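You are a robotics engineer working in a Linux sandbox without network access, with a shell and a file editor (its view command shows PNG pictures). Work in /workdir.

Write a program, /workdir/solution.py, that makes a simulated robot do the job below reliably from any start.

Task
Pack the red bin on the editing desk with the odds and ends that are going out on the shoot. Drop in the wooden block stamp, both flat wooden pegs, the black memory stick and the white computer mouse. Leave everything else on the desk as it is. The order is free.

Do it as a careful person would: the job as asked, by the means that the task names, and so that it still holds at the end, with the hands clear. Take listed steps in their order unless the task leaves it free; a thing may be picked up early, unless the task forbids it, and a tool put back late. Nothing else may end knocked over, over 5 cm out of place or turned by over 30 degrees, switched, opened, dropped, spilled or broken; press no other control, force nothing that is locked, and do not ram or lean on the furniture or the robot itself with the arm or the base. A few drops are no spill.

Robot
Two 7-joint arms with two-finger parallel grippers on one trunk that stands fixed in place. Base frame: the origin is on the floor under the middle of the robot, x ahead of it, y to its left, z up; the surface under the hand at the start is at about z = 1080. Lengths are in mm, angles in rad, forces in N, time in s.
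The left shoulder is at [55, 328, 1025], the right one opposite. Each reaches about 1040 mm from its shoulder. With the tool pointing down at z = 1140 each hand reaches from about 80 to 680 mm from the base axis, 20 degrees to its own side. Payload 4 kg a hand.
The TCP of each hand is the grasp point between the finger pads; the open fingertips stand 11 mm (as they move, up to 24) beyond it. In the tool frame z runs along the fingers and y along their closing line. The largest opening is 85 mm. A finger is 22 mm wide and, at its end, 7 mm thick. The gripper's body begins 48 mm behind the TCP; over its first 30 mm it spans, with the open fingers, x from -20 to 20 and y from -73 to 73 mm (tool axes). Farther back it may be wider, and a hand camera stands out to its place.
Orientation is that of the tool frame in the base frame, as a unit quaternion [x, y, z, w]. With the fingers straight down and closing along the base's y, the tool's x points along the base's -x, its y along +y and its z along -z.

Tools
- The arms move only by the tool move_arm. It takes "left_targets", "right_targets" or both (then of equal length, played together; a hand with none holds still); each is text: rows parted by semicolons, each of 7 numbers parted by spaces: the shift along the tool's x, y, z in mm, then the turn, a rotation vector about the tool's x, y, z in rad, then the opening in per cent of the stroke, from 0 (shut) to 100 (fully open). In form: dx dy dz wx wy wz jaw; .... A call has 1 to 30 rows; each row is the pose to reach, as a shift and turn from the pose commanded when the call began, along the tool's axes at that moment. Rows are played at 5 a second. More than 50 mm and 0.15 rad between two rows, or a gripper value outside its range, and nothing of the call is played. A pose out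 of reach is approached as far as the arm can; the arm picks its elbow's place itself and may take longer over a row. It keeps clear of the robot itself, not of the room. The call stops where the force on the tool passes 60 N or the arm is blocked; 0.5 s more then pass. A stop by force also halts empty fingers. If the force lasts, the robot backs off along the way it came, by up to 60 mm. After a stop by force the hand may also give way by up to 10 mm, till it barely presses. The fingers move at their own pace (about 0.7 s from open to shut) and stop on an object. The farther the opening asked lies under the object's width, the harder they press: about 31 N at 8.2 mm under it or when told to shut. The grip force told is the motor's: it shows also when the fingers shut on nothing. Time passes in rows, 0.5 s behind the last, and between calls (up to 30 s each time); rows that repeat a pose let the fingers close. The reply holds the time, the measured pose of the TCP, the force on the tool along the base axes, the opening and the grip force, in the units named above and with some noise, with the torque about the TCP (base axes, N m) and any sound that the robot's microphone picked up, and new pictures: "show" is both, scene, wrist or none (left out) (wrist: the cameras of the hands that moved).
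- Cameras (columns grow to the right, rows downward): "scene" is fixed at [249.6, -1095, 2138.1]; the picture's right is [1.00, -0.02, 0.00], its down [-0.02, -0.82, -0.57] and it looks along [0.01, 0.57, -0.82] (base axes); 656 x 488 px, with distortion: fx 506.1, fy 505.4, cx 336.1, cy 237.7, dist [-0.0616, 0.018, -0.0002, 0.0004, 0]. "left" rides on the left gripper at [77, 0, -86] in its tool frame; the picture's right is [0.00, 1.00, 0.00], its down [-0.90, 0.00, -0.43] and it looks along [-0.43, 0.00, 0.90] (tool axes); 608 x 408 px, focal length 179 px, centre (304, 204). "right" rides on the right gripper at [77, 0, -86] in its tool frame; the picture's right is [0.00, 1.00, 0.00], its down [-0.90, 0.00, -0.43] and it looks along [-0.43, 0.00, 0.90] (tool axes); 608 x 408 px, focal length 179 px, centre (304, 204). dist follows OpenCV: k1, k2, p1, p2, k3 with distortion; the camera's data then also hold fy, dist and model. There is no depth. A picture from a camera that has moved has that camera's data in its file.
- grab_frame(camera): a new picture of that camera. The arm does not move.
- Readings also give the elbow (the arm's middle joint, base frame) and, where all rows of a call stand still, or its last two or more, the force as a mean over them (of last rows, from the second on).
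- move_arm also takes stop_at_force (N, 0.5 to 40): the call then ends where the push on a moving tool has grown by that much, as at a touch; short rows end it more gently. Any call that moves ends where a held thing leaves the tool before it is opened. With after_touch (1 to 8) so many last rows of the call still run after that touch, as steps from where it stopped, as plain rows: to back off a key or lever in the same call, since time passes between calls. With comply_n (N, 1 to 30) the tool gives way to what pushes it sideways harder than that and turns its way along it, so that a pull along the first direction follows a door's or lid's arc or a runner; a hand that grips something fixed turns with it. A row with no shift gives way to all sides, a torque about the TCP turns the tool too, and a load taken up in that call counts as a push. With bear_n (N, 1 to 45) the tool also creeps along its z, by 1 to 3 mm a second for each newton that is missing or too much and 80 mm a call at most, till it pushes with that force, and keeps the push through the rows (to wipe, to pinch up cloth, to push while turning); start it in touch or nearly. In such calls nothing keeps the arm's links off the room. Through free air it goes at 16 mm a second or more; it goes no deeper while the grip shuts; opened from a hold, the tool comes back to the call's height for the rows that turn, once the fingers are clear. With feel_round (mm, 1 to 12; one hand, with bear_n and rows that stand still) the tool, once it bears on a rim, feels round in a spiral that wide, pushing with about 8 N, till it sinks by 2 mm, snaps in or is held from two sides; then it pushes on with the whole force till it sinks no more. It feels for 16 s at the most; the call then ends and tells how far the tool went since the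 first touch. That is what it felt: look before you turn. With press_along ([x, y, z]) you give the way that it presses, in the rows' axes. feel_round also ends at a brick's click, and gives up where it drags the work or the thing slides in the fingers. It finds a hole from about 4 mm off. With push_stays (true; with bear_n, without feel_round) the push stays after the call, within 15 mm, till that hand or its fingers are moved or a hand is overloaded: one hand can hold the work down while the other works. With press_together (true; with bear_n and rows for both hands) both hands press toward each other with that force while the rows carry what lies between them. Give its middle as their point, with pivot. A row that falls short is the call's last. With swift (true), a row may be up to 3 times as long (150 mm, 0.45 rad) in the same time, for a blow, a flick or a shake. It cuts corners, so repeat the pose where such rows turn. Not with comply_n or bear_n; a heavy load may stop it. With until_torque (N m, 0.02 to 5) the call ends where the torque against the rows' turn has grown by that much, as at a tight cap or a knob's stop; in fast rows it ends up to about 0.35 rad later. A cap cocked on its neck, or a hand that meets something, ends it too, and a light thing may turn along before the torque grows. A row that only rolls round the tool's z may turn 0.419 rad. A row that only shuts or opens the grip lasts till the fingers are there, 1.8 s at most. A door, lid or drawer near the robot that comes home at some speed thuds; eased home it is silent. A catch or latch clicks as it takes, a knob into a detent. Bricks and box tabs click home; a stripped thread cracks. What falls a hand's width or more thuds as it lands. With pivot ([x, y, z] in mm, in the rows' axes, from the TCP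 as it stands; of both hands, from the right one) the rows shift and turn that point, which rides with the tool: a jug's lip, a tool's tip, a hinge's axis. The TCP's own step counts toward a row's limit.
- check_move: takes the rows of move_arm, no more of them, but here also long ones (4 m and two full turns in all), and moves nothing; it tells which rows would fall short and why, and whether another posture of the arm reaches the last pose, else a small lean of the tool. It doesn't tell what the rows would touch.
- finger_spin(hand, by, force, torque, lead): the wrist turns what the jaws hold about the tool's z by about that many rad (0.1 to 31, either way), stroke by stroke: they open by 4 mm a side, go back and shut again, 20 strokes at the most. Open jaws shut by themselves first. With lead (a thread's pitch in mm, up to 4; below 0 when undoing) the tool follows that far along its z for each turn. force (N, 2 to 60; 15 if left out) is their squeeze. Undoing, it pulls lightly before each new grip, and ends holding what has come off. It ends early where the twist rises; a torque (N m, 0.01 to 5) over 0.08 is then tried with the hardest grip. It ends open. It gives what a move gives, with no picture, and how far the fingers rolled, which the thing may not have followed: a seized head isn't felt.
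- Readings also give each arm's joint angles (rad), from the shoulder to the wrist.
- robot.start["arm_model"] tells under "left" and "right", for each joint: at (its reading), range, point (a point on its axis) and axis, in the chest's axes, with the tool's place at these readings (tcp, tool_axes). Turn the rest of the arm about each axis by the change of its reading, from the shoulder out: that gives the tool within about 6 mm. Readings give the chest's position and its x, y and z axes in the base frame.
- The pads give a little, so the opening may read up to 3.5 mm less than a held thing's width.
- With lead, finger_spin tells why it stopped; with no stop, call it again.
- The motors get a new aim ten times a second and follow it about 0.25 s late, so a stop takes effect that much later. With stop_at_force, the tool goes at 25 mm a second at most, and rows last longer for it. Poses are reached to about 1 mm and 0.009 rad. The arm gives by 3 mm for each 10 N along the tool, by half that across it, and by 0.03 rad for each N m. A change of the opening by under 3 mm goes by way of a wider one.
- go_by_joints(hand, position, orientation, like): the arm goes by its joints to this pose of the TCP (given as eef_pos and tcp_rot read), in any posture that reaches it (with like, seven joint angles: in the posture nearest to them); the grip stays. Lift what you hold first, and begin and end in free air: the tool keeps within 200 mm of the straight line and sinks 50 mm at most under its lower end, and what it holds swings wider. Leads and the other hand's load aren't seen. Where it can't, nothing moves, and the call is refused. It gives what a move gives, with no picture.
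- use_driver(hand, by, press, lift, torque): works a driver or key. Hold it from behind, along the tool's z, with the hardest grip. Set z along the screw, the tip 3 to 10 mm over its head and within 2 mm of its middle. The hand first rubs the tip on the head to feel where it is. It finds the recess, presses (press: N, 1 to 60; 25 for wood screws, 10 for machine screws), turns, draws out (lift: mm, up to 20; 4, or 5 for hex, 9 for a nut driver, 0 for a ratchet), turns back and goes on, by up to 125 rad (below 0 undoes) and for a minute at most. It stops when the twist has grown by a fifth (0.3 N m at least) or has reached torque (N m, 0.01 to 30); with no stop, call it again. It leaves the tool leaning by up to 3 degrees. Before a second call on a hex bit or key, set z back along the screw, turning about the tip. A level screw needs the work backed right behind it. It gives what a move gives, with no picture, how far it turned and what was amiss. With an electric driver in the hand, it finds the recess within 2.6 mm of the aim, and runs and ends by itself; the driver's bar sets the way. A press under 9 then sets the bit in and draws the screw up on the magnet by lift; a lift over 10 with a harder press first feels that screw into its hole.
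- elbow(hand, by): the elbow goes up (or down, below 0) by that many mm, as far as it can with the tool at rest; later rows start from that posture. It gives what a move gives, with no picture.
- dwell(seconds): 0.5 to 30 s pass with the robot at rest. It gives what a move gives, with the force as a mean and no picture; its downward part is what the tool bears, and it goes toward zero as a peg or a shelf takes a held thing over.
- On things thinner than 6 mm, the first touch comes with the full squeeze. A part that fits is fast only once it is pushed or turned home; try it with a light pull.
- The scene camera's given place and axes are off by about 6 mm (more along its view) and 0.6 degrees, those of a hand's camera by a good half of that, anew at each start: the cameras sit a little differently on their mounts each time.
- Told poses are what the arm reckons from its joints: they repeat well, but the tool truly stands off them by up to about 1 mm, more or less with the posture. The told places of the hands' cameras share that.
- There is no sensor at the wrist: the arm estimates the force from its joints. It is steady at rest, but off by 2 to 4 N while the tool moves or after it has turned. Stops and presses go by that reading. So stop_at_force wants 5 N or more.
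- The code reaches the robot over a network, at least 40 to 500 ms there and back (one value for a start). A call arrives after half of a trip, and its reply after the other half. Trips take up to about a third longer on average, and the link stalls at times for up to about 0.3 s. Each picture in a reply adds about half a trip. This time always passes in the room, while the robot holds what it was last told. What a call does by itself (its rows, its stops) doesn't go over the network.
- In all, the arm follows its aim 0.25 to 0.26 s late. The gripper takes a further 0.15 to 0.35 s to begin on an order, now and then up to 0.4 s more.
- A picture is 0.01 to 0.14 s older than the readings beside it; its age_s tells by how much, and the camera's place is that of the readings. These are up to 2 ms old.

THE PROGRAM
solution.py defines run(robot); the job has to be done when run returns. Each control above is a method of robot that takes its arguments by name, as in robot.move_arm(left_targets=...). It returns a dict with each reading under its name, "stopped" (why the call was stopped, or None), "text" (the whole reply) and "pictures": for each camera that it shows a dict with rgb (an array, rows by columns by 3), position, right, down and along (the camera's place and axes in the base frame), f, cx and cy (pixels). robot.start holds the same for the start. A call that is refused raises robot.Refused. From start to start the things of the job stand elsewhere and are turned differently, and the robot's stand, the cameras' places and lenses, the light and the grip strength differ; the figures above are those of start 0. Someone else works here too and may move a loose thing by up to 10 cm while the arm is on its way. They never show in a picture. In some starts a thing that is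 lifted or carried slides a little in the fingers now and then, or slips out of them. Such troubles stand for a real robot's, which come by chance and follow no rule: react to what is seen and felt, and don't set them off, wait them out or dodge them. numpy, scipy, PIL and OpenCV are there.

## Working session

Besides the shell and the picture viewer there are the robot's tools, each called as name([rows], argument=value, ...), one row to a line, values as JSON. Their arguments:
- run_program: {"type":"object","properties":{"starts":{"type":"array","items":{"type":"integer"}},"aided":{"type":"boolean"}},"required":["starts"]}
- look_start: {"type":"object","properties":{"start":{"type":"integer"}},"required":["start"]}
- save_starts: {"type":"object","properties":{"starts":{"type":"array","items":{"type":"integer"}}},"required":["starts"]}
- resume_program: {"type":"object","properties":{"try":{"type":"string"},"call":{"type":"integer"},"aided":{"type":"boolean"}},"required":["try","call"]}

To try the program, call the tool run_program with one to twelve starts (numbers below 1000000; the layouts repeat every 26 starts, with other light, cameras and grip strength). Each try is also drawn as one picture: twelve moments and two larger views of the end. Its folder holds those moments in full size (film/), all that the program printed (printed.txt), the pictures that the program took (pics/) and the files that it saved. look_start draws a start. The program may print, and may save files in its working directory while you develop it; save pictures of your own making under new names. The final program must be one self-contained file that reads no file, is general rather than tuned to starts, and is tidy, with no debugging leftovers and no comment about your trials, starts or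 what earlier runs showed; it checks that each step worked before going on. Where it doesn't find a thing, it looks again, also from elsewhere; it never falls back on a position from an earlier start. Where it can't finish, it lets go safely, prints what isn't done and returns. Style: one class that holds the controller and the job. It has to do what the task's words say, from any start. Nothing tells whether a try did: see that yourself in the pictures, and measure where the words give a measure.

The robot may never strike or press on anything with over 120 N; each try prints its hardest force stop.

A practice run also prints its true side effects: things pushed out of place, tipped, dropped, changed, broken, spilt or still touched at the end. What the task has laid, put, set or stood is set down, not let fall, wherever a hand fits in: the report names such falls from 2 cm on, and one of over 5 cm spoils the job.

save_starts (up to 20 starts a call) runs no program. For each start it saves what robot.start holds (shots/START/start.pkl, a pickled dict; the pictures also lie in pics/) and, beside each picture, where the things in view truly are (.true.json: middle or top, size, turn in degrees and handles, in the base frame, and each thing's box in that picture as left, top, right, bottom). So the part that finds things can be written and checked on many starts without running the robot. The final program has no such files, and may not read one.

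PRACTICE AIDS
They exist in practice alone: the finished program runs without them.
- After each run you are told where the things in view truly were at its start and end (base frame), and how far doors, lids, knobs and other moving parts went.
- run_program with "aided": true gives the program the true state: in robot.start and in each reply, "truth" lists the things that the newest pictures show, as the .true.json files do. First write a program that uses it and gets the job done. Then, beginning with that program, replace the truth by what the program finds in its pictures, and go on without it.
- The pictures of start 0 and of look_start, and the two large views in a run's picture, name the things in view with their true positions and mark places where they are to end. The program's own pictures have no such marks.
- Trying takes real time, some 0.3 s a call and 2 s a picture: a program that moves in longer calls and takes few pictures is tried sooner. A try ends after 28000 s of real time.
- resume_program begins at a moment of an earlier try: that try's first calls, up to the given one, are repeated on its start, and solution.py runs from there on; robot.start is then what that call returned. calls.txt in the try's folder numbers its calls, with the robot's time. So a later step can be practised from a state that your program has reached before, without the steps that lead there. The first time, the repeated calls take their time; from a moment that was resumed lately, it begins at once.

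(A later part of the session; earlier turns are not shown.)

```bash
cd /workdir && cat dev/p2_cam.py
```

```text
    # ------------------------------------------------------------------ pictures

    def make_view(self, picture, opening=None):
        """A picture with its camera model; `opening` marks a hand camera and masks the fingers."""
        rgb = np.ascontiguousarray(picture["rgb"]).astype(np.float32)
        view = Record(rgb=rgb, eye=np.array(picture["position"], float), on_hand=opening is not None,
                      axes=np.array([picture[k] for k in ("right", "down", "along")], float),
                      focal=np.array([picture["f"], picture.get("fy", picture["f"])], float),
                      centre=np.array([picture["cx"], picture["cy"]], float) - 0.5,
                      dist=np.array(picture.get("dist", np.zeros(5)), float))
        clear = np.ones(rgb.shape[:2], np.uint8)
        if view.on_hand:
            view = self.remounted(view, self.mount_error)
            mount = np.array([[0, 1, 0], [-0.903, 0, -0.43], [-0.43, 0, 0.903]])
            balls = np.vstack([self.finger_balls(opening), self.load])
            balls[:, :3] = view.eye + (balls[:, :3] - [77, 0, -86]) @ mount.T @ view.axes
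            self.blot(view, clear, balls)
            clear[int(view.centre[1] + 0.84 * view.focal[1]):] = 0
        view.clear = clear > 0
        red, green, blue = np.moveaxis(cv2.GaussianBlur(rgb, (0, 0), 0.8) + 4, -1, 0)
        view.tone = np.log(np.stack([red / green, green / blue, red + green + blue], -1))
        view.red = (red - green > 0.36 * red) & (green - blue < 0.3 * (red - green)) & view.clear
        return view

    def blot(self, view, mask, balls):
        """Clears the mask where these balls (x, y, z, radius) cover the picture."""
        for *middle, radius in balls:
            seen = view.axes @ (middle - view.eye)
            if seen[2] > 0.3 * np.linalg.norm(seen):
                pixel = view.centre + view.focal * seen[:2] / seen[2]
                size = view.focal[0] * (radius + 4) * np.linalg.norm(seen) / seen[2] ** 2
                cv2.circle(mask, tuple(int(v) for v in pixel), int(size), 0, -1)

    @staticmethod
    def remounted(view, error):
        """The view with its camera shifted (mm) and turned (mrad) in its own axes."""
        turn = Rotation.from_rotvec(error[3:] / 1000).as_matrix()
        return Record(**{**vars(view), "eye": view.eye + error[:3] @ view.axes, "axes": turn @ view.axes})

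    @staticmethod
    def project(view, points):
        """Pixels of points in the base frame; far outside for points that the camera can't see."""
        seen = (points - view.eye) @ view.axes.T
        ideal = seen[..., :2] / np.maximum(seen[..., 2:], 1e-3)
        square = np.minimum((ideal ** 2).sum(-1, keepdims=True), 2.0)
        pixels = ideal * (1 + view.dist[0] * square + view.dist[1] * square ** 2) * view.focal
        return np.where(seen[..., 2:] > 1, np.clip(pixels + view.centre, -9, 9999), -9)

    @staticmethod
    def back_project(view, pixels, height):
        """Where the rays through these pixels meet the level plane at this height."""
        bent = ideal = (np.asarray(pixels, float) - view.centre) / view.focal
        for _ in range(3):
            square = (ideal ** 2).sum(-1, keepdims=True)
            ideal = bent / (1 + view.dist[0] * square + view.dist[1] * square ** 2)
        rays = ideal @ view.axes[:2] + view.axes[2]
        slope = rays[..., :2] / np.minimum(rays[..., 2:], -1e-3)
        return view.eye[:2] + slope * (np.asarray(height, float)[..., None] - view.eye[2])

    def sample(self, view, image, points):
        """The image's values at the pixels of these points, 0 outside the picture."""
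        pixels = self.project(view, points).astype(np.float32)
        count = pixels.size // 2
        table = np.resize(pixels, (-(-count // 1024), 1024, 2))
        values = cv2.remap(np.asarray(image, np.float32), table, None, cv2.INTER_LINEAR)
        return values.reshape((-1,) + image.shape[2:])[:count].reshape(points.shape[:-1] + image.shape[2:])

    # ------------------------------------------------------------------ the bin and the desk

    def bin_outline(self, places, pose):
        """Level distance of places from the bin's outer wall, below 0 inside."""
        beyond = np.abs((places - pose[:2]) @ self.flat_axes(pose[2]).T) - (BIN_HALF - BIN_CORNER)
        outside = np.linalg.norm(np.maximum(beyond, 0), axis=-1)
        return outside + np.minimum(beyond.max(-1), 0) - BIN_CORNER

    def fit_bin(self, views):
        """The pose (x, y, yaw) whose box best explains the outline of the red area, or None."""
        rays, middles = [], []
        heights = DESK + np.linspace(2, BIN_HEIGHT - 2.5, 18)
        for view in views:
            mask = cv2.morphologyEx(view.red.astype(np.uint8), cv2.MORPH_OPEN, np.ones((3, 3)))
            count, labels, stats, _ = cv2.connectedComponentsWithStats(mask)
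            if count < 2 or stats[1:, 4].max() < 1500:
                continue
            parts = np.flatnonzero(stats[:, 4] > 0.15 * stats[1:, 4].max())[1:]
            mask = ndimage.binary_fill_holes(np.isin(labels, parts))
            rim = mask & ~ndimage.binary_erosion(mask) & ndimage.binary_erosion(view.clear, iterations=3)
            pixels = np.argwhere(rim)[:, ::-1]
            rays.append(self.back_project(view, pixels[::1 + len(pixels) // 200, None], heights))
            inner = self.back_project(view, np.argwhere(mask)[::50, ::-1], DESK + BIN_HEIGHT / 2)
            middles.append(np.median(inner, 0))
        if sum(len(part) for part in rays) < 40:
            return None
        rays = np.concatenate(rays)

        def misses(pose):
            return (self.bin_outline(rays, pose) + np.linspace(BIN_TAPER, 0.8, len(heights))).min(1)

        def cost(pose, scale):
            miss = misses(pose) / scale
            return np.mean(np.where(miss > 0, np.log1p(miss ** 2), miss ** 2 / (1 + miss ** 2)))

        guesses = [(*np.median(middles, 0), yaw) for yaw in (0, 0.5, 1.0)]
        fits = []
        for pose in guesses + ([] if self.bin is None else [self.bin]):
            for scale in (30, 8, 2.5):
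                corners = np.vstack([np.zeros(3), np.diag([1, 1, 0.006])]) * scale + pose
                found = optimize.minimize(cost, pose, (scale,), "Nelder-Mead",
                                          options=dict(initial_simplex=corners, xatol=0.1, fatol=1e-4))
                pose = found.x
            fits.append((found.fun, tuple(pose)))
        pose = np.array(min(fits)[1])
        return pose if np.mean(np.abs(misses(pose)) < 6) > 0.25 else None

    def mark_colours(self, view):
        """Adds colour maps that are relative to the desk's wood, as this view shows it round the bin."""
        ground = self.at_height(self.bin[:2] + np.mgrid[-520:520:8, -520:520:8].reshape(2, -1).T, DESK)
        tone = self.sample(view, view.tone, ground)[self.sample(view, view.clear & ~view.red, ground) > 0.99]
        warm = tone[(tone[:, 0] > 0.12) & (tone[:, 0] < 0.7) & (tone[:, 1] > 0.35)]
        if len(warm) > 150:
            self.wood_tone = np.median(warm[warm[:, 1] >= np.percentile(warm[:, 1], 30)], 0)
        usual = self.wood_tone
        off = view.tone - usual
        view.wood = ((np.abs(off[..., 0] - 0.3 * off[..., 1]) < 0.12) & (off[..., 1] > -0.3 * usual[1])
                     & (off[..., 1] < 0.45) & (off[..., 2] > -0.9) & view.clear)
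        wood = np.exp([usual[0], 0, -usual[1]])
        wood *= np.exp(usual[2]) / wood.sum()
        red, green, blue = np.moveaxis(cv2.GaussianBlur(view.rgb, (0, 0), 0.6) + 4, -1, 0)
        warmth = (red - blue) / (wood[0] - wood[2])
        faded = np.clip((0.52 - warmth * wood[0] / red) / 0.2, 0, 1)
        maps = dict(pale=(np.maximum(np.log(green / wood[1]) - 0.9 * faded, -1.0),
                          (faded < 0.5) & (off[..., 0] < 0.2) & (off[..., 1] < 0.25) & (off[..., 2] > -0.45)),
                    dark=(-np.minimum(red / wood[0], 0.9),
                          (off[..., 2] < -0.3) & (warmth < 0.3) & (view.tone[..., 0] > -0.16)),
                    white=(np.minimum(blue / wood[0], 1.0), (blue > 0.55 * wood[0]) & (faded > 0.5)))
        mat = (off[..., 2] < -0.45) & (warmth < 0.2)
        pixels = np.dstack(np.meshgrid(*(np.arange(1.5, size, 4) for size in red.shape[::-1])))[:, :, None]
        rays = self.back_project(view, pixels, DESK + np.linspace(0, BIN_HEIGHT, 8))
        beside = cv2.resize(self.bin_outline(rays, self.bin).min(-1), red.shape[::-1])
        over_bin = self.bin_outline(view.eye[:2], self.bin) < -BIN_WALL
        view.box = view.red | (beside < 0) & (faded > 0.5) & ~over_bin
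        view.astray = np.sum(view.red & (beside > 10) | view.wood & (beside < -10))
        view.bare = view.wood & (off[..., 2] > -0.5) & (off[..., 1] < 0.2)
        view.foreign = ((off[..., 2] < -0.65) | (faded > 0.5) | (off[..., 1] > 0.3)) & view.clear & ~view.box
        view.maps = {name: np.dstack([*pair, view.clear, view.box, view.wood | mat & (name != "dark")])
                     .astype(np.float32) for name, pair in maps.items()}
        light = np.log((1 - X('B', .7)) * green + X('B', .7) * blue + 8)
        square = (cv2.Scharr(light, -1, 1, 0) + 1j * cv2.Scharr(light, -1, 0, 1)) ** 2
        grain = np.percentile(np.abs(square)[view.clear], 33)
        tensor = cv2.GaussianBlur(np.dstack([square.real, square.imag, np.abs(square)]), (0, 0), X('S', .9))
        view.edges = tensor[..., :2] / (tensor[..., 2:] + X('G', 3) * grain + X('F', .5))

    def find_desk_edge(self, views):
        """Sets the desk's axes (along it, into it) and its origin on the front edge before the bin."""
        toward = np.arctan2(*(self.bin[:2] - self.shoulder[:2])[::-1])
        places = self.bin[:2] + np.mgrid[-700:700:4, -700:700:4].reshape(2, -1).T
        ground = self.at_height(places, DESK)
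        wood = sum(self.sample(view, view.wood, ground) for view in views)
        seen = sum(self.sample(view, view.clear & ~view.red, ground) for view in views)
        places, share = places[seen > 0.5] - self.bin[:2], wood[seen > 0.5] / seen[seen > 0.5]
        lines = []
        for yaw in toward + np.radians(np.arange(-70, 70, 0.5)):
            depth = places @ self.flat_axes(yaw)[0]
            rows = np.histogram(depth, np.arange(-480, -40, 4), weights=share - 0.5)[0]
            step = np.convolve(rows, [1] * 8 + [-1] * 8, "valid")
            lines.append((step.max(), yaw, 4 * step.argmax() - 448))
        _, self.facing, offset = max(lines)
        self.desk_axes = self.flat_axes(self.facing - np.pi / 2)
        self.desk_origin = self.bin[:2] + offset * self.desk_axes[1]

    def on_desk(self, places):
        return (places[..., :2] - self.desk_origin) @ self.desk_axes.T

    def from_desk(self, places):
        return np.asarray(places, float) @ self.desk_axes + self.desk_origin

    def desk_grid(self, low, high, step):
        """The places of a grid in the desk's axes: its rows go into the desk, its columns along it."""
        along, deep = np.meshgrid(np.arange(low[0], high[0], step), np.arange(low[1], high[1], step))
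        return self.from_desk(np.stack([along, deep], -1))

    def calibrate(self, views):
        """Finds how the hand camera truly sits, from marks on the desk that several views share."""
        step, low = 1.5, np.array([-700, 10])
        ground = self.at_height(self.desk_grid(low, (750, 520), step), DESK)
        maps, pairs = [], []
        for view in views:
            light = self.sample(view, view.tone[..., 2], ground)
            usable = self.sample(view, view.clear & ~view.red, ground) > 0.99
            usable &= np.linalg.norm(ground[..., :2] - view.eye[:2], axis=-1) < 1.3 * (view.eye[2] - DESK)
            detail = 128 + 120 * np.tanh(4 * (light - cv2.GaussianBlur(light, (0, 0), 5)))
            maps.append((view, detail.astype(np.uint8), cv2.erode(usable.astype(np.uint8), np.ones((21, 21)))))
        for (one, first, usable), (other, second, also) in itertools.combinations(maps, 2):
            marks = cv2.goodFeaturesToTrack(first, 120, 0.01, 10, mask=usable & also, blockSize=9)
            if marks is None:
                continue
            moved = cv2.calcOpticalFlowPyrLK(first, second, marks, None, winSize=(21, 21), maxLevel=1)[0]
            back = cv2.calcOpticalFlowPyrLK(second, first, moved, None, winSize=(21, 21), maxLevel=1)[0]
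            good = (np.linalg.norm(back - marks, axis=-1) < 0.3) & (np.linalg.norm(moved - marks, axis=-1) < 10)
            ends = [self.at_height(self.from_desk(low + step * cells[good]), DESK) for cells in (marks, moved)]
            pairs.append((one, self.project(one, ends[0]), other, self.project(other, ends[1])))

        def misses(error):
            parts = []
            for one, here, other, there in pairs:
                one, other = self.remounted(one, error), self.remounted(other, error)
                place = self.back_project(one, here, DESK)
                miss = place - self.back_project(other, there, DESK)
                parallax = self.unit((one.eye[:2] - place) / (one.eye[2] - DESK)
                                     - (other.eye[:2] - place) / (other.eye[2] - DESK))
                parts += [0.6 * (miss * parallax).sum(-1), (miss * parallax[:, ::-1] * [1, -1]).sum(-1)]
            return np.concatenate(parts + [np.zeros(1)])

        error = np.zeros(6)
        for scale in (3.0, 1.0, 0.4):
            error = optimize.minimize(
                lambda e: np.log1p((misses(e) / scale) ** 2).sum() + 2 * ((e / [3, 3, 3, 6, 6, 6]) ** 2).sum(),
                error, method="BFGS", options=dict(gtol=0.05, maxiter=25)).x
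        self.mount_error = self.mount_error + error
        return [self.remounted(view, error) for view in views]
```

```bash
cd /workdir && cat dev/p3_find.py
```

```text
    # ------------------------------------------------------------------ the things

    @staticmethod
    def outline(kind, slope):
        """Points (complex, in the kind's axes) on its outline as seen along `slope`, just within it
        on its upper side, and their normals. They come in four groups: each end and each side."""
        a, b, c = kind.half
        if kind.round:
            normals = np.exp(1j * np.pi / 12 * (np.arange(24) - 2.5))
            rise = c * (normals * slope.conj()).real
            points = a * a * normals.real + 1j * b * b * normals.imag + c * rise * slope
            points /= np.sqrt((a * normals.real) ** 2 + (b * normals.imag) ** 2 + rise ** 2)
            return points, 0.65 * points, normals
        spread = np.linspace(-1, 1, 6)
        points = np.concatenate([a + 0.3j * b * spread, 0.85 * a * spread + 1j * b])
        points, normals = np.concatenate([points, -points]), np.repeat([1, 1j, -1, -1j], 6)
        return points + c * slope * np.sign((normals * slope.conj()).real), points + c * slope, normals

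    def match(self, view, kind, poses):
        """How well (up to 1) the view shows the kind at poses (x, y, yaw); nan where it is hidden."""
        middle, turn = poses[:, :1] + 1j * poses[:, 1:2], np.exp(1j * poses[:, 2:])
        height = view.eye[2] - DESK - kind.level
        slope = (middle - complex(*view.eye[:2])) / height
        outer, inner, normals = self.outline(kind, slope / turn)
        gap = np.clip(1.7 * height * np.hypot(np.abs(slope), 1) / view.focal[0], 2.2, 4.2)
        probes = [inner - gap * normals, outer + gap * normals, outer + 13 * normals, outer, outer + 1j * normals]
        probes = middle + turn * np.stack(probes)
        probes = self.at_height(np.stack([probes.real, probes.imag], -1), DESK + kind.level)
        inside, outside, around = self.sample(view, view.maps[kind.colour], probes[:3])
        shown = (inside[..., 2] > 0.99) & (outside[..., 2] > 0.99) & (inside[..., 3] < 0.5)
        count = np.maximum(shown.sum(-1), 1)
        tangent = self.unit(self.project(view, probes[4]) - self.project(view, probes[3])) @ [1, -1j]
        sharp = -(self.sample(view, view.edges, probes[3]) @ [1, 1j] * tangent ** 2).real
        marks = np.minimum(X('K', 1.5) * sharp, 1)
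        if kind.step:
            marks = 0.55 * marks + 0.45 * np.tanh((inside[..., 0] - outside[..., 0]) / kind.step)
        groups = np.where(shown, marks, 0.45).reshape(len(poses), 4, 6).mean(-1)
        coloured = (inside[..., 1] * shown).sum(-1) / count
        bare = ((around[..., 3] + around[..., 4] + 0.5 - 0.5 * around[..., 2]) * shown).sum(-1) / count
        score = 0.7 * groups.mean(-1) + 0.3 * groups.min(-1)
        score *= np.minimum(coloured / 0.55, 1) * np.minimum(bare / 0.6, 1)
        return np.where((shown.mean(-1) > 0.55) & (np.abs(slope[:, 0]) < 1.8), score, np.nan)

    def joint_match(self, views, kind, poses):
        """The mean match of the views that show these poses; slanting views count less."""
        scores = np.array([self.match(view, kind, poses) for view in views])
        rays = self.unit(np.array([view.eye for view in views]) - [*poses[0, :2], DESK + kind.level])
        weights = np.isfinite(scores) * rays[:, 2:] ** 5
        scores = np.nan_to_num(scores).clip(0)
        weights *= 0.3 + scores
        return (scores * weights).sum(0) / (weights.sum(0) + 0.04)

    def seeds(self, view, kind, middle, radius):
        """The poses near `middle` that look most like the kind in one view."""
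        step = max(kind.half[1] / 5, 3.0)
        centre = self.on_desk(np.asarray(middle))
        low, high = np.maximum(centre - radius, [-900, -12]), np.minimum(centre + radius, [900, SHELF_DEPTH])
        if np.any(high - low < 4 * step):
            return []
        ground = self.at_height(self.desk_grid(low, high, step), DESK + kind.level)
        colour, fits, clear, _, bare = np.moveaxis(self.sample(view, view.maps[kind.colour], ground), -1, 0)
        core, around, bare = (cv2.GaussianBlur(image, (0, 0), share * kind.half[1] / step)
                              for image, share in ((colour, 0.3), (colour, 1.8), (bare, 3.0)))
        if kind.step:
            appeal = (core - around - 0.3 * kind.step) * (fits > 0.5)
        else:
            edges = np.linalg.norm(self.sample(view, view.edges, ground), axis=-1)
            appeal = (cv2.GaussianBlur(edges, (0, 0), 3.5) - 0.2) * (cv2.blur(fits, (7, 7)) > 0.6)
        likely = (appeal > 0) & (clear > 0.5) & (bare > 0.2)
        likely &= np.linalg.norm(ground[..., :2] - view.eye[:2], axis=-1) < 1.8 * (view.eye[2] - DESK - kind.level)
        likely &= np.linalg.norm(ground[..., :2] - self.shoulder[:2], axis=-1) < REACH
        places = ground[likely & (np.abs(self.bin_outline(ground[..., :2], self.bin)) > BIN_WALL)][:, :2]
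        if not len(places):
            return []
        yaws = np.linspace(0, np.pi, int(1 + min(5 * kind.half[0] / kind.half[1] - 5, 23)), endpoint=False)
        poses = np.column_stack([np.repeat(places, len(yaws), 0), np.tile(yaws, len(places))])
        spine = np.linspace(-1, 1, 7) * (kind.half[0] - kind.half[1]) * np.exp(1j * poses[:, 2:])
        spine = self.on_desk(poses[:, None, :2] + np.stack([spine.real, spine.imag], -1))
        along = ndimage.map_coordinates(appeal, ((spine - low) / step).T[::-1], order=1)
        poses = poses[np.argsort(-np.sort(along, axis=0)[1:4].sum(0))[:3000]]
        scores = np.nan_to_num(self.match(view, kind, poses))
        found = []
        while len(found) < 4 and scores.max() > 0.3:
            found.append(poses[scores.argmax()])
            scores[np.linalg.norm(poses[:, :2] - found[-1][:2], axis=-1) < 25] = 0
        return found

    def detect(self, views, kind, middle=None, radius=600):
        """The things of this kind that the views show on the desk, the likeliest first."""
        found = []
        for view in views:
            for pose in self.seeds(view, kind, view.eye[:2] if middle is None else middle, radius):
                if any(np.linalg.norm(pose[:2] - thing.place) < 8 and thing.score > 0.6 for thing in found):
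                    continue
                showing = [other for other in views if np.isfinite(self.match(other, kind, pose[None])[0])]
                for spread in (3.0, 1.5, 1.0, 0.6, 0.3):
                    tries = pose + spread * np.mgrid[-1:2, -1:2, -1:2].reshape(3, -1).T * [1, 1, 1 / kind.half[0]]
                    scores = self.joint_match(showing, kind, tries)
                    pose = tries[scores.argmax()]
                thing = Record(**vars(kind), kind=kind, place=pose[:2], yaw=pose[2], score=scores.max())
                if kind.block:
                    yaws = np.radians(np.arange(0, 360, 5))
                    blocks = np.column_stack([pose[:2] + kind.block.away * self.flat_axes(yaws)[0].T, yaws])
                    scores = self.joint_match(showing, kind.block, blocks)
                    thing.yaw, thing.score = yaws[scores.argmax()], X('W', .6) * thing.score + (1.1 - X('W', .6)) * scores.max()
                found.append(thing)
        return self.distinct(sorted(found, key=lambda thing: -thing.score))

    def distinct(self, things):
        """The things that don't lie where one before them in the list does."""
        return [thing for rank, thing in enumerate(things)
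                if all(self.box_distance(np.array([*thing.place, DESK]), other) > 6 for other in things[:rank])]

    def packed(self, thing):
        return bool(self.bin_outline(thing.place, self.bin) < 0)

    def forget(self, thing):
        self.things = [other for other in self.things if other is not thing]

    def update(self, views):
        """Brings the things and the map up to date; gives the things that these views show."""
        fresh = []
        for name, count in WANTED.items():
            seen = [thing for kind in KINDS if kind.name == name for thing in self.detect(views, kind)]
            seen = [thing for thing in seen if thing.score > LIKELY]
            known = [thing for thing in self.things if thing.name == name]
            for thing in known:
                scores = [self.match(view, thing.kind, np.array([[*thing.place, thing.yaw]]))[0] for view in views]
                if np.isfinite(scores).any() and np.nanmax(scores) < 0.3 and not self.packed(thing):
                    thing.score = min(thing.score, LIKELY)
            ranks = [thing.score + 0.12 for thing in seen] + [thing.score + self.packed(thing) for thing in known]
            best = self.distinct([(seen + known)[index] for index in np.argsort(ranks)[::-1]])[:count]
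            self.things = [thing for thing in self.things if thing.name != name] + best
            fresh += seen
        self.map_clutter(views)
        return fresh

    def map_clutter(self, views):
        """Maps what else stands on the desk: where no view shows bare wood, as high as none sees through."""
        ground = self.desk_grid(MAP_LOW, MAP_HIGH, MAP_STEP)
        levels = np.arange(0, 400, MAP_STEP)[:, None, None]
        cells = self.at_height(np.broadcast_to(ground, levels.shape[:1] + ground.shape), DESK + levels)
        for view in views:
            bare = ndimage.binary_erosion(view.bare).astype(np.uint8)
            for thing in self.things:
                self.blot(view, bare, self.thing_balls(thing))
            self.through += self.sample(view, bare, cells) > 0.5
            self.foreign += self.sample(view, ndimage.binary_dilation(view.foreign), cells[0]) > 0.5
        depth = self.on_desk(ground)[..., 1]
        standing = (self.through[0] == 0) & (self.foreign > 0) & (depth > 15)
        standing &= self.bin_outline(ground, self.bin) > 15
        open_air = ndimage.minimum_filter1d(self.through > 0, 3, axis=0, origin=-1) | (levels > 220)
        heights = standing * MAP_STEP * open_air.argmax(0)
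        patches = ndimage.label(ndimage.binary_opening(standing, iterations=2))[0]
        for thing in self.things:
            apart = self.box_distance(cells[0], thing)
            if thing.score > SURE:
                self.flat |= apart < 14
            if thing.score > SURE and thing.name == "mouse" and patches[apart < 0].max() > 0:
                self.flat |= ndimage.binary_dilation(patches == patches[apart < 0].max(), iterations=3) & (apart < 260)
        heights = heights * ~self.flat
        solid = (levels < heights) | (levels < ndimage.grey_dilation(heights, 5)) & (levels > 50) & (self.through == 0)
        solid |= (depth > SHELF_DEPTH) & (levels < 260)
        self.clutter = MAP_STEP * (ndimage.distance_transform_edt(~solid) - 0.5)

    def clutter_distance(self, points):
        along, deep = np.moveaxis(self.on_desk(points) - MAP_LOW, -1, 0)
        index = np.stack([points[..., 2] - DESK, deep, along]) / MAP_STEP
        return ndimage.map_coordinates(self.clutter, index, order=1, mode="nearest")
```

```bash
cd /workdir && cat dev/p4_plan.py
```

```text
    # ------------------------------------------------------------------ room and reach

    def arm_shape(self, poses, axes):
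        """The elbow, the wrist and how far (mm) each pose lies beyond the arm's easy range."""
        wrist = poses[..., :3] - HAND * axes[..., 2]
        span = np.linalg.norm(wrist - self.shoulder, axis=-1, keepdims=True)
        line = (wrist - self.shoulder) / span
        foot = np.minimum((UPPER_ARM ** 2 + span ** 2 - FOREARM ** 2) / (2 * span), UPPER_ARM)
        rise = self.unit(UP - line[..., 2:] * line)
        elbow = self.shoulder + foot * line + np.sqrt(UPPER_ARM ** 2 - foot ** 2) * rise
        forearm = self.unit(wrist - elbow)
        bend = np.arccos(np.clip((forearm * axes[..., 2]).sum(-1), -1, 1))
        hinge = np.cross(forearm, axes[..., 2])
        roll = np.arctan2(-(hinge * axes[..., 0]).sum(-1), -(hinge * axes[..., 1]).sum(-1))
        rough = poses[..., 5] - self.bearing(wrist)
        roll = rough + self.wrap(-roll - rough)
        beyond = [span[..., 0] - 712, 300 * (bend - 1.93), 300 * (0.45 - bend),
                  200 * (np.abs(roll) - self.roll_range), 300 * (np.linalg.norm(poses[..., 3:5], axis=-1) - MOST_LEAN),
                  170 - np.linalg.norm((wrist - self.shoulder)[..., :2], axis=-1)]
        return elbow, wrist, np.maximum(beyond, 0).sum(0)

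    @staticmethod
    def wrap(angle):
        return (angle + np.pi) % (2 * np.pi) - np.pi

    def bearing(self, points):
        """The yaw of points as seen from the shoulder, with no jump on the desk's side."""
        away = points[..., :2] - self.shoulder[:2]
        return self.ahead + self.wrap(np.arctan2(away[..., 1], away[..., 0]) - self.ahead)

    def box_distance(self, points, thing):
        """Distance of points from the box round a thing, below 0 inside."""
        level = np.abs((points[..., :2] - thing.place) @ self.flat_axes(thing.yaw).T) - np.array(thing.size[:2]) / 2
        a, b, c = level[..., 0], level[..., 1], points[..., 2] - DESK - thing.size[2]
        outside = np.sqrt(np.maximum(a, 0) ** 2 + np.maximum(b, 0) ** 2 + np.maximum(c, 0) ** 2)
        return outside + np.minimum(np.maximum(np.maximum(a, b), c), 0)

    def room_distance(self, points, without=None):
        """Distance of points from the bin's walls, the clutter, the shelf and the things."""
        wall = np.abs(self.bin_outline(points[..., :2], self.bin) + BIN_WALL / 2) - BIN_WALL / 2
        above = points[..., 2] - DESK - BIN_HEIGHT
        distance = np.where(above > 0, np.hypot(np.maximum(wall, 0), above), wall)
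        if self.clutter is not None:
            distance = np.minimum(distance, self.clutter_distance(points))
        for thing in self.things:
            if thing is not without:
                distance = np.minimum(distance, self.box_distance(points, thing))
        return distance

    def body_points(self, poses, balls):
        """The middles and radii of the balls of hand and arm, and the excess over the arm's range."""
        axes = self.tool_axes(poses)
        elbow, wrist, beyond = self.arm_shape(poses, axes)
        hand = poses[..., None, :3] + balls[:, :3] @ np.swapaxes(axes, -1, -2)
        arm = [self.shoulder + share * (elbow - self.shoulder) for share in np.linspace(0.35, 1, 9)]
        arm += [elbow + share * (wrist - elbow) for share in (0.25, 0.5, 0.75)]
        points = np.concatenate([hand, np.stack(arm, -2)], -2)
        return points, np.concatenate([balls[:, 3], np.full(9, 78.0), np.full(3, 60.0)]), beyond

    def clearance(self, poses, balls, without=None):
        """Each ball's gap to the room and to the desk top, and the excess over the arm's range."""
        points, radii, beyond = self.body_points(poses, balls)
        return self.room_distance(points, without) - radii, points[..., 2] - DESK - radii, beyond

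    def easy_pose(self, point, roll=0.0, lean=0.0):
        """The pose at this point that leans out as little as the arm allows, and by `lean` at least."""
        bearing = self.bearing(np.asarray(point))
        poses = np.array([[*point, angle * np.sin(bearing), -angle * np.cos(bearing), bearing]
                          for angle in np.arange(lean, MOST_LEAN, 0.02)])
        return poses[np.argmin(self.arm_shape(poses, self.tool_axes(poses))[2])] + [0, 0, 0, 0, 0, roll]

    # ------------------------------------------------------------------ paths

    def plan_path(self, start, goal, margin=28.0):
        """Waypoints from start to goal that keep their distance, and the least gap on the way."""
        balls = np.vstack([self.hand_balls(max(self.opening, self.read("opening"))), self.load])
        scale = np.array([1, 1, 1, 200, 200, 80.0])
        hang = (balls[:, 2] + balls[:, 3]).max()
        top = DESK + BIN_HEIGHT + hang + margin
        steps = np.linspace(0, 5, 41)[1:-1]
        blend = np.stack([np.interp(steps, np.arange(6), row) for row in np.eye(6)], 1)

        def trouble(poses):
            room, desk, beyond = self.clearance(poses, balls)
            cost = np.maximum(margin - room.min(-1), 0) ** 2 + np.maximum(margin - desk.min(-1), 0) ** 2
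            cost += 8 * np.maximum(8 - room.min(-1), 0) ** 2 + 10 * beyond ** 2
            if len(self.load):
                cost += 0.2 * np.maximum(70 - self.on_desk(poses)[..., 1], 0) ** 2
            return cost

        def cost(flat):
            knots = np.vstack([start * scale, flat.reshape(4, 6), goal * scale])
            probes = (blend @ knots + 0.5 * np.vstack([np.zeros(6), np.eye(6)])[:, None]) / scale
            troubles = trouble(probes)
            legs = np.diff(knots, axis=0)
            slope = blend.T[1:-1] @ ((troubles[1:] - troubles[0]).T / 0.5) - 0.02 * np.diff(legs, axis=0)
            return troubles[0].sum() + 0.01 * (legs ** 2).sum(), slope.ravel()

        def raised(pose):
            roll = pose[5] - self.bearing(pose)
            return self.easy_pose([*pose[:2], max(pose[2], top)], roll)

        seeds = [np.linspace(start, goal, 6)[1:-1], np.linspace(raised(start), raised(goal), 4)]
        plans = [optimize.minimize(cost, (seed * scale).ravel(), jac=True, method="L-BFGS-B",
                                   options=dict(maxfun=70, ftol=1e-4)) for seed in seeds]
        best = min(plans, key=lambda plan: plan.fun)
        knots = np.vstack([start, best.x.reshape(4, 6) / scale, goal])
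        return knots[1:], self.clearance(blend @ knots, balls)[0].min()

    # ------------------------------------------------------------------ gripping and setting down

    def best_choice(self, cost, low, high):
        """The numbers between low and high that cost least, by random search round the best so far."""
        low, high = np.array(low, float), np.array(high, float)
        choices = self.random.uniform(low, high, (500, len(low)))
        for spread in (0.12, 0.07, 0.04, 0.02, 0.01):
            best = choices[np.argsort(cost(choices))[:12]]
            near = np.repeat(best, 12, 0) + self.random.normal(size=(144, len(low))) * spread * (high - low)
            choices = np.vstack([best, np.clip(near, low, high)])
        costs = cost(choices)
        return choices[costs.argmin()], costs.min()

    def heading_poses(self, heading, tilt, pitch, place):
        """Poses at the origin, tool x toward `heading`, tips pitched that way and tilted round it."""
        lean = (tilt - 1j * pitch) * np.exp(1j * heading)
        bearing = self.bearing(place)
        return np.column_stack([np.zeros((len(lean), 3)), lean.real, lean.imag,
                                bearing + self.wrap(heading - bearing)])

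    def way_in(self, poses, slant, height):
        """For each pose: one `height` above it, drawn back along the tool by `slant`; one just above; itself."""
        along = self.tool_axes(poses)[..., 2]
        back = UP + slant[:, None] * (along / along[:, 2:] - UP)
        lifts = np.stack([LAST_STEP * UP + (height - LAST_STEP) * back, LAST_STEP * UP + 0 * back, 0 * back])
        return poses + np.concatenate([lifts, 0 * lifts], -1)

    def way_cost(self, ways, balls, without=None):
        """The cost of coming too near to anything, or to the arm's limits, on these ways in."""
        room, desk, beyond = self.clearance(np.stack([ways[0], (ways[0] + ways[1]) / 2, ways[2]]), balls, without)
        gap = np.minimum(room.min(-1), desk[..., PADS:len(balls) - len(self.load)].min(-1) + 5).min(0)
        return (np.maximum(22 - gap, 0) / 8) ** 2 + 3 * np.maximum(7 - gap, 0) + beyond.max(0), gap

    def grip_ways(self, thing, style, choices):
        """The ways in for choices of (end for end, twist, pitch, tilt, shift along the thing, slant)."""
        flip, twist, pitch, tilt, shift, slant = choices.T
        heading = thing.yaw + style.turn + np.pi * (flip > 0.5) + twist
        poses = self.heading_poses(heading, tilt, pitch, thing.place)
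        hold = min(thing.level - TIP_GAP, 22)
        steep = np.tan(np.abs(pitch) + 1e-6)
        ahead = (np.minimum(hold / steep, 22 / np.cos(pitch) - hold * steep) - hold * steep) / 2
        side = np.where(pitch < 0, -1, 1)
        corner = (complex(*thing.place) + shift * np.exp(1j * (heading - twist))
                  - side * ahead * np.exp(1j * heading))
        axes = self.tool_axes(poses)
        height = DESK + thing.level - hold + (style.opening / 2 + 7) * np.abs(axes[:, 2, 1])
        poses[:, :3] = (np.column_stack([corner.real, corner.imag, height]) + 11 * side[:, None] * axes[..., 0]
                        - self.tip_length(style.width) * axes[..., 2])
        poses[:, :2] += (hold * axes[:, 2, 1])[:, None] * axes[:, :2, 1] * -1
        return self.way_in(poses, slant, HOVER - thing.level + hold)

    def plan_grip(self, thing):
        """The best way to take the thing: its style, choice of numbers, least gap and cost."""
        grips = []
        for style in thing.styles:
            balls = self.hand_balls(style.opening)

            def cost(choices):
                _, twist, pitch, tilt, shift, slant = choices.T
                ways = self.grip_ways(thing, style, choices)
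                roll = ways[2, :, 5] - self.bearing(thing.place)
                return (self.way_cost(ways, balls, thing)[0] + style.cost + 3 * pitch ** 2 + 150 * tilt ** 2
                        + (twist / 0.4) ** 2 * (style.twist < 1.5) + (shift / 8) ** 2 + 0.08 * roll ** 2
                        + 0.2 * (slant - 0.5) ** 2)

            span = np.array([style.twist, 0.9, style.tilt, style.shift])
            choice, value = self.best_choice(cost, [0, *-span, 0], [1, *span, 1])
            gap = self.way_cost(self.grip_ways(thing, style, choice[None]), balls, thing)[1][0]
            grips.append(Record(style=style, choice=choice, gap=gap, cost=value))
        return min(grips, key=lambda grip: grip.cost)

    def thing_balls(self, thing):
        """Balls (x, y, z, radius) that fill the box round a thing."""
        size = np.array(thing.size, float)
        radius = size.min() / 2
        lines = [np.linspace(radius, side - radius, int(np.ceil(side / radius / 2.01))) for side in size]
        grid = np.array(list(itertools.product(*lines))) - size * [0.5, 0.5, 0]
        return np.column_stack([thing.place + grid[:, :2] @ self.flat_axes(thing.yaw), DESK + grid[:, 2],
                                np.full(len(grid), radius)])

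    def plan_setting(self, thing, taken, opening):
        """The way in that sets the held thing down on free floor in the bin, about as level as it lay
        at the pose `taken`; and the thing as it will lie there."""
        balls = np.vstack([self.hand_balls(opening), self.load])
        held = self.tool_axes(taken)
        feet = np.vstack([self.finger_balls(self.read("opening"))[:PADS], self.load])
        covered = self.bin_view.clear & ~self.bin_view.red

        def ways_of(choices):
            turned = (Rotation.from_rotvec(choices[:, 3:6] * [1, 1, 0])
                      * Rotation.from_rotvec(choices[:, 2:3] * UP)).as_matrix() @ held
            spots = self.bin[:2] + choices[:, :2] @ self.flat_axes(self.bin[2])
            poses = self.poses_of(turned, self.bearing(spots))
            points = feet[:, :3] @ np.swapaxes(turned, -1, -2)
            poses[:, :2] = spots - points[:, PADS:, :2].mean(1)
            poses[:, 2] = DESK + BIN_FLOOR - (points[..., 2] - feet[:, 3]).min(1)
            return self.way_in(poses, choices[:, 5], HOVER), spots, points + poses[:, None, :3]

        def cost(choices):
            ways, spots, points = ways_of(choices)
            roll = ways[2, :, 5] - self.bearing(spots)
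            value = (self.way_cost(ways, balls)[0] + (choices[:, 3:5] ** 2).sum(-1) / thing.tip ** 2
                     - np.linalg.norm(choices[:, :2], axis=-1) / 80 + 0.08 * roll ** 2)
            floor = self.at_height(points[..., :2], DESK + BIN_FLOOR)
            return value + 8 * self.sample(self.bin_view, covered, floor).mean(-1)

        span = np.array([115, 115, np.pi, thing.tip, thing.tip])
        choice, _ = self.best_choice(cost, [*-span, 0], [*span, 1])
        ways, spots, _ = ways_of(choice[None])
        self.trace("setting", choice.round(2), self.way_cost(ways, balls)[1].round())
        return ways[:, 0], Record(**{**vars(thing), "place": spots[0], "yaw": thing.yaw + choice[2]})
```

```bash
cd /workdir && cat dev/p5_move.py dev/p6_job.py dev/d2.py
```

```text
    # ------------------------------------------------------------------ the arm

    def choose_arm(self, hand):
        self.hand = hand
        joints = self.robot.start["arm_model"][hand]
        self.shoulder = np.array(self.robot.start["chest position"]) + [*joints["point"][0][:2], 0]
        self.roll_sign = np.sign(joints["axis"][6][2])
        self.ahead = np.arctan2(*((self.pose_point() if self.bin is None else self.bin) - self.shoulder)[1::-1])

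    def read(self, name):
        return self.state[f"{self.hand}_{name}"]

    def pose_point(self):
        return np.array(self.read("eef_pos"), float)

    def pose(self):
        """The measured pose, its spin counted on as the last joint has it."""
        axes = Rotation.from_quat(self.read("tcp_rot")).as_matrix()
        joints = self.read("joint angles")
        roll = joints[6] if joints[5] > 0 else self.wrap(joints[6] + np.pi)
        rough = self.bearing(self.pose_point() - HAND * axes[:, 2]) + self.roll_sign * roll
        return self.poses_of(axes, rough) + [*self.pose_point(), 0, 0, 0]

    def follow(self, waypoints, step=30.0, **options):
        """Moves through the waypoints; tells whether it went on to the end unhindered."""
        poses = [self.pose()]
        for goal in waypoints:
            change = goal - poses[-1]
            count = max(np.linalg.norm(change[:3]) / step, np.linalg.norm(change[3:]) / 0.1, 1)
            poses.extend(np.linspace(poses[-1], goal, int(np.ceil(count)) + 1)[1:])
        poses = np.array(poses[1:] + poses[-1:])
        for part in np.array_split(poses, -(-len(poses) // 24)):
            here = self.pose()
            back = self.tool_axes(here).T
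            rows = np.column_stack([(part[:, :3] - here[:3]) @ back.T,
                                    Rotation.from_matrix(back @ self.tool_axes(part)).as_rotvec(),
                                    np.full(len(part), 100 * self.opening / STROKE)])
            text = ";".join(" ".join(f"{value:.4f}" for value in row) for row in rows)
            self.state = self.robot.move_arm(**{f"{self.hand}_targets": text}, show="none", **options)
            miss = self.pose() - part[-1]
            if self.state["stopped"] or np.linalg.norm(miss[:3]) > 12 or np.linalg.norm(miss[3:]) > 0.045:
                return False
        return True

    def travel(self, goal, margin=28.0):
        """Goes to a pose round whatever is known to stand in the way; tells whether it got there."""
        waypoints, gap = self.plan_path(self.pose(), goal, margin)
        done = self.follow(waypoints, step=np.interp(gap, [5, 25], [10, 30]))
        self.trace("travel", goal, gap, done)
        return done

    def set_jaws(self, opening):
        self.opening = opening
        rows = ";".join([f"0 0 0 0 0 0 {100 * opening / STROKE:.2f}"] * 2)
        self.state = self.robot.move_arm(**{f"{self.hand}_targets": rows}, show="none")

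    def shift(self, up, **options):
        return self.follow([self.pose() + [0, 0, up, 0, 0, 0]], **options)

    def by_joints(self, pose):
        """Goes by the joints to a high pose, in the plain posture; tells whether there was a way."""
        like = [float(self.roll_sign * self.bearing(pose)), 0.0, 0.0, 1.0, 0.0, 1.8, 0.0]
        turn = Rotation.from_matrix(self.tool_axes(pose)).as_quat().tolist()
        try:
            self.state = self.robot.go_by_joints(hand=self.hand, position=pose[:3].tolist(),
                                                 orientation=turn, like=like)
        except self.robot.Refused:
            return False
        return not self.state["stopped"]

    def settle_posture(self, pose):
        """Takes up the plain posture; a wrist bent the other way is first stretched to turn it over."""
        if self.by_joints(pose) and self.read("joint angles")[5] > 0:
            return
        here = self.pose()
        wrist = here[:3] - HAND * self.tool_axes(here)[:, 2]
        stretched = here.copy()
        stretched[3:5] = 0.87 * self.lean_of(self.unit(wrist - self.read("elbow")))
        swing = np.linspace(here, stretched, 16)
        swing[:, :3] = wrist + HAND * self.tool_axes(swing)[..., 2]
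        self.follow(swing[1:])
        swing[:, 5] = pose[5]
        self.by_joints(swing[-1])
        self.follow([*swing[::-1], pose])

    def look(self, camera=None):
        """A new view from the hand's camera, or from the named one."""
        camera = camera or self.hand
        picture = self.robot.grab_frame(camera=camera)["pictures"][camera]
        view = self.make_view(picture, None if camera == "scene" else self.read("opening"))
        if self.bin is not None:
            self.mark_colours(view)
        return view

    def trace(self, *words):
        pass

    # ------------------------------------------------------------------ the job

    def rise(self):
        """Lifts the hand straight up, over the low things that may stand beside it."""
        here = self.pose()
        return self.follow([self.easy_pose(here[:3] + 55 * UP, here[5] - self.bearing(here))], step=15)

    def find_bin(self):
        """Finds the bin and the desk, and takes up the arm that is nearer to them."""
        self.bin = self.fit_bin([self.make_view(self.robot.start["pictures"]["scene"])])
        self.choose_arm("left" if self.bin[1] > 0 else "right")
        self.rise()
        outlook = [*(self.shoulder[:2] + 340 * self.flat_axes(self.ahead)[0]), DESK + 260]
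        roll = self.pose()[5] - self.bearing(self.pose())
        self.roll_range = max(MOST_ROLL, abs(roll) + 0.1)
        self.travel(self.easy_pose(outlook, np.clip(roll, -2.2, 2.2)), margin=45)
        self.roll_range = MOST_ROLL
        self.settle_posture(self.easy_pose(outlook, lean=0.35))
        self.trace("settle", self.easy_pose(outlook, lean=0.35), 99, True)
        views = [self.look(), self.look("scene")]
        self.bin = self.fit_bin(views[:1])
        self.find_desk_edge(views)
        return views[0]

    def look_from(self, place, height=230, roll=0.0):
        """A view from over this place, or from as near to it as the arm reaches with ease."""
        away = place - self.shoulder[:2]
        away *= np.clip(np.linalg.norm(away), 300, 640) / np.linalg.norm(away)
        self.travel(self.easy_pose([*(self.shoulder[:2] + away), DESK + height], roll, lean=0.35))
        return self.look()

    def survey(self):
        """Looks over the desk, and finds the bin, the things and the room round them."""
        views = [self.find_bin()]
        views += [self.look_from(self.from_desk(station)) for station in STATIONS]
        views = self.calibrate(views)
        self.bin = self.fit_bin(views)
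        for view in views:
            self.mark_colours(view)
        self.find_desk_edge(views)
        self.bin_view = views[0]
        self.update(views)

    def look_into_bin(self):
        self.set_jaws(STROKE)
        self.bin_view = self.look_from(self.bin[:2], 190)
        self.update([self.bin_view])

    def missing(self):
        """The names of the things that aren't in the bin yet."""
        return [name for name, count in WANTED.items()
                for _ in range(count - sum(thing.name == name and self.packed(thing) for thing in self.things))]

    def waiting(self):
        return [thing for thing in self.things if not self.packed(thing)]

    def search(self):
        """Looks for what is missing: where it was last known, in the bin, then all over the desk."""
        self.set_jaws(STROKE)
        near = [] if self.lost_at is None else [self.lost_at + self.random.normal(size=2) * k for k in (0, 60)]
        far = [self.from_desk(station + self.random.normal(size=2) * 25) for station in STATIONS]
        self.lost_at = None
        for place in near + [None] + far:
            if place is None:
                self.look_into_bin()
            else:
                self.update([self.look_from(self.within_desk(place), 220, self.random.uniform(-0.5, 0.5))])
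            if not self.missing() or any(thing.score > SURE for thing in self.waiting()):
                break

    def within_desk(self, place):
        return self.from_desk(np.clip(self.on_desk(place), [-700, 30], [700, 260]))

    def holding(self, style):
        return 0.5 * style.width - 1 < self.read("opening") < 1.15 * style.width + 6

    def touch_down(self, pose, beyond):
        """Feels its way down to the pose and `beyond` it; gives how high over the pose it came to rest."""
        self.follow([pose - [0, 0, beyond, 0, 0, 0]], step=2, stop_at_force=6)
        return self.pose()[2] - pose[2]

    def take(self, thing, grip):
        """Goes to the thing, looks again and grips it; gives the way that the hand came in by, or None."""
        style = grip.style
        self.opening = style.opening
        if not self.travel(self.grip_ways(thing, style, grip.choice[None])[0, 0]):
            return None
        seen = [other for other in self.update([self.look()]) if other.kind is thing.kind
                and np.linalg.norm(other.place - thing.place) < 16]
        self.trace("hover", thing, seen)
        if not seen:
            self.forget(thing)
            self.lost_at = thing.place
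            return None
        turn = self.wrap(2 * (seen[0].yaw - thing.yaw)) / 2 * (style.twist < 1.5)
        if abs(turn) > 0.25:
            return None
        self.things = [other for other in self.things if other is not seen[0] and other is not thing] + [thing]
        thing.place, thing.yaw = seen[0].place, thing.yaw + turn
        way = self.grip_ways(thing, style, grip.choice[None])[:, 0]
        if not self.follow(way[:2], step=8, stop_at_force=8) or not self.close_in(thing, style, way[2]):
            self.set_jaws(style.opening)
            self.follow(way[1::-1] if self.pose()[2] < way[1, 2] else way[:1], step=12)
            self.failures[thing.name] += 1
            return None
        if thing.name != "stamp":
            thing.yaw += grip.choice[1]
        return way

    def close_in(self, thing, style, pose):
        """Lowers the fingers round the thing, to just over the desk, and shuts them; tells if they hold it."""
        if thing.level > 30:
            high = self.touch_down(pose, 0)
        else:
            growth = (self.tip_length(style.width) - self.tip_length(style.opening)) * -self.tool_axes(pose)[2, 2]
            high = self.touch_down(pose, growth + TIP_GAP + 2) + growth + TIP_GAP
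            self.shift(growth + TIP_GAP + max(-high, 0) + 0.5)
        self.trace("touch", high)
        if high > 6:
            return False
        self.set_jaws(0.0)
        self.trace("shut", self.read("opening"))
        return self.holding(style)

    def put(self, thing, style, way_up):
        """Carries the gripped thing to the bin and sets it down there."""
        taken = self.pose()
        self.load = self.thing_balls(thing)
        self.load[:, :3] = (self.load[:, :3] - taken[:3]) @ self.tool_axes(taken)
        self.forget(thing)
        release = min(style.width + 20, STROKE)
        way, lying = self.plan_setting(thing, taken, release)
        arrived = (self.follow(way_up[1::-1], step=14) and self.holding(style) and self.travel(way[0])
                   and self.holding(style))
        if arrived:
            self.follow(way[1:2], step=8, stop_at_force=8)
        if not self.holding(style):
            self.trace("slipped", self.state["stopped"], self.read("opening"))
            self.load, self.lost_at = self.load[:0], self.pose()[:2]
            return
        high = self.touch_down(way[2], 10)
        self.trace("set", high, self.read("opening"), arrived)
        self.shift(2)
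        self.set_jaws(release)
        self.load = self.load[:0]
        self.follow(way[1::-1], step=12)
        self.set_jaws(max(release, 60))
        self.bin_view = self.look()
        self.things.append(lying)
        self.trace("lies", lying, [t for k in KINDS for t in self.detect([self.bin_view], k, self.bin[:2], 150)])

    def do_job(self):
        self.survey()
        for _ in range(30):
            if not self.missing():
                break
            if not self.waiting() or self.lost_at is not None and len(self.things) < sum(WANTED.values()):
                self.search()
                continue
            plans = [(thing, self.plan_grip(thing)) for thing in self.waiting()]
            thing, grip = min(plans, key=lambda plan: plan[1].cost + 4 * self.failures[plan[0].name]
                              + 20 * (plan[0].score < SURE))
            self.trace("grip", thing, grip)
            way = self.take(thing, grip)
            if way is not None:
                self.put(thing, grip.style, way)
        self.look_into_bin()
        print("Not in the bin: " + ", ".join(self.missing()) if self.missing() else "All is packed.")


def run(robot):
    import pickle, time, traceback
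    log=[];out=[];np.set_printoptions(suppress=True,linewidth=200,precision=2)
    class W:
        start=robot.start
        def __getattr__(s,n): return getattr(robot,n)
        def grab_frame(s,camera):
            r=robot.grab_frame(camera=camera);p=dict(r['pictures'][camera]);p['rgb']=cv2.imencode('.png',np.ascontiguousarray(p['rgb']))[1]
            log.append(dict(camera=camera,picture=p,truth=r.get('truth'),load=P.load.copy(),bin=P.bin,mount=P.mount_error,state={k:v for k,v in P.state.items() if k not in('pictures','truth','arm_model')}))
            out.append(f"pic {len(log)-1}");return r
        def move_arm(s,**k):
            r=robot.move_arm(**k)
            if r['stopped'] and 'as much as was asked' not in r['stopped']: say('STOP '+r['stopped'][:150],True)
            return r
    P=BinPacker(W())
    def say(t,loud=False):
        out.append(f"{P.state['clock']:.0f} {t}")
        if loud: print(out[-1])
    def nm(t): return f"{t.name}{'L' if t.name=='stamp' and t.level<30 else ''}@{t.place.round()}/{np.degrees(t.yaw)%180:.0f} {t.score:.2f}"
    def tr(w,*a):
        if w in('travel','settle'):
            goal,gap,done=a;p=P.pose();e=P.arm_shape(p,P.tool_axes(p))[0]
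            say(f"{w} {goal.round(2)} gap {gap:.0f} {done} miss {np.abs(p-goal).round(2)} elbow off {np.linalg.norm(e-P.read('elbow')):.0f} {P.read('joint angles')}",not done or gap<5)
        elif w=='grip': say(f"grip {nm(a[0])} o{a[1].style.opening} {a[1].choice} gap {a[1].gap:.0f} cost {a[1].cost:.1f} | "+' '.join(nm(t) for t in P.things))
        elif w=='hover': say(f"hover {nm(a[0])} -> "+' '.join(nm(t) for t in a[1]),not a[1])
        elif w=='lies': say(f"lies {nm(a[0])} : "+' '.join(nm(t) for t in a[1] if t.score>.4))
        else: say(f"{w} {a}",w in('slipped',))
    P.trace=tr
    try: P.do_job()
    except Exception: traceback.print_exc()
    print('failures',P.failures,'pics',len(log))
    open('trace.txt','w').write('\n'.join(out)+'\n')
    pickle.dump(dict(start=robot.start,log=log,out=out,desk=(P.desk_axes,P.desk_origin)),open('log.pkl','wb'))
```

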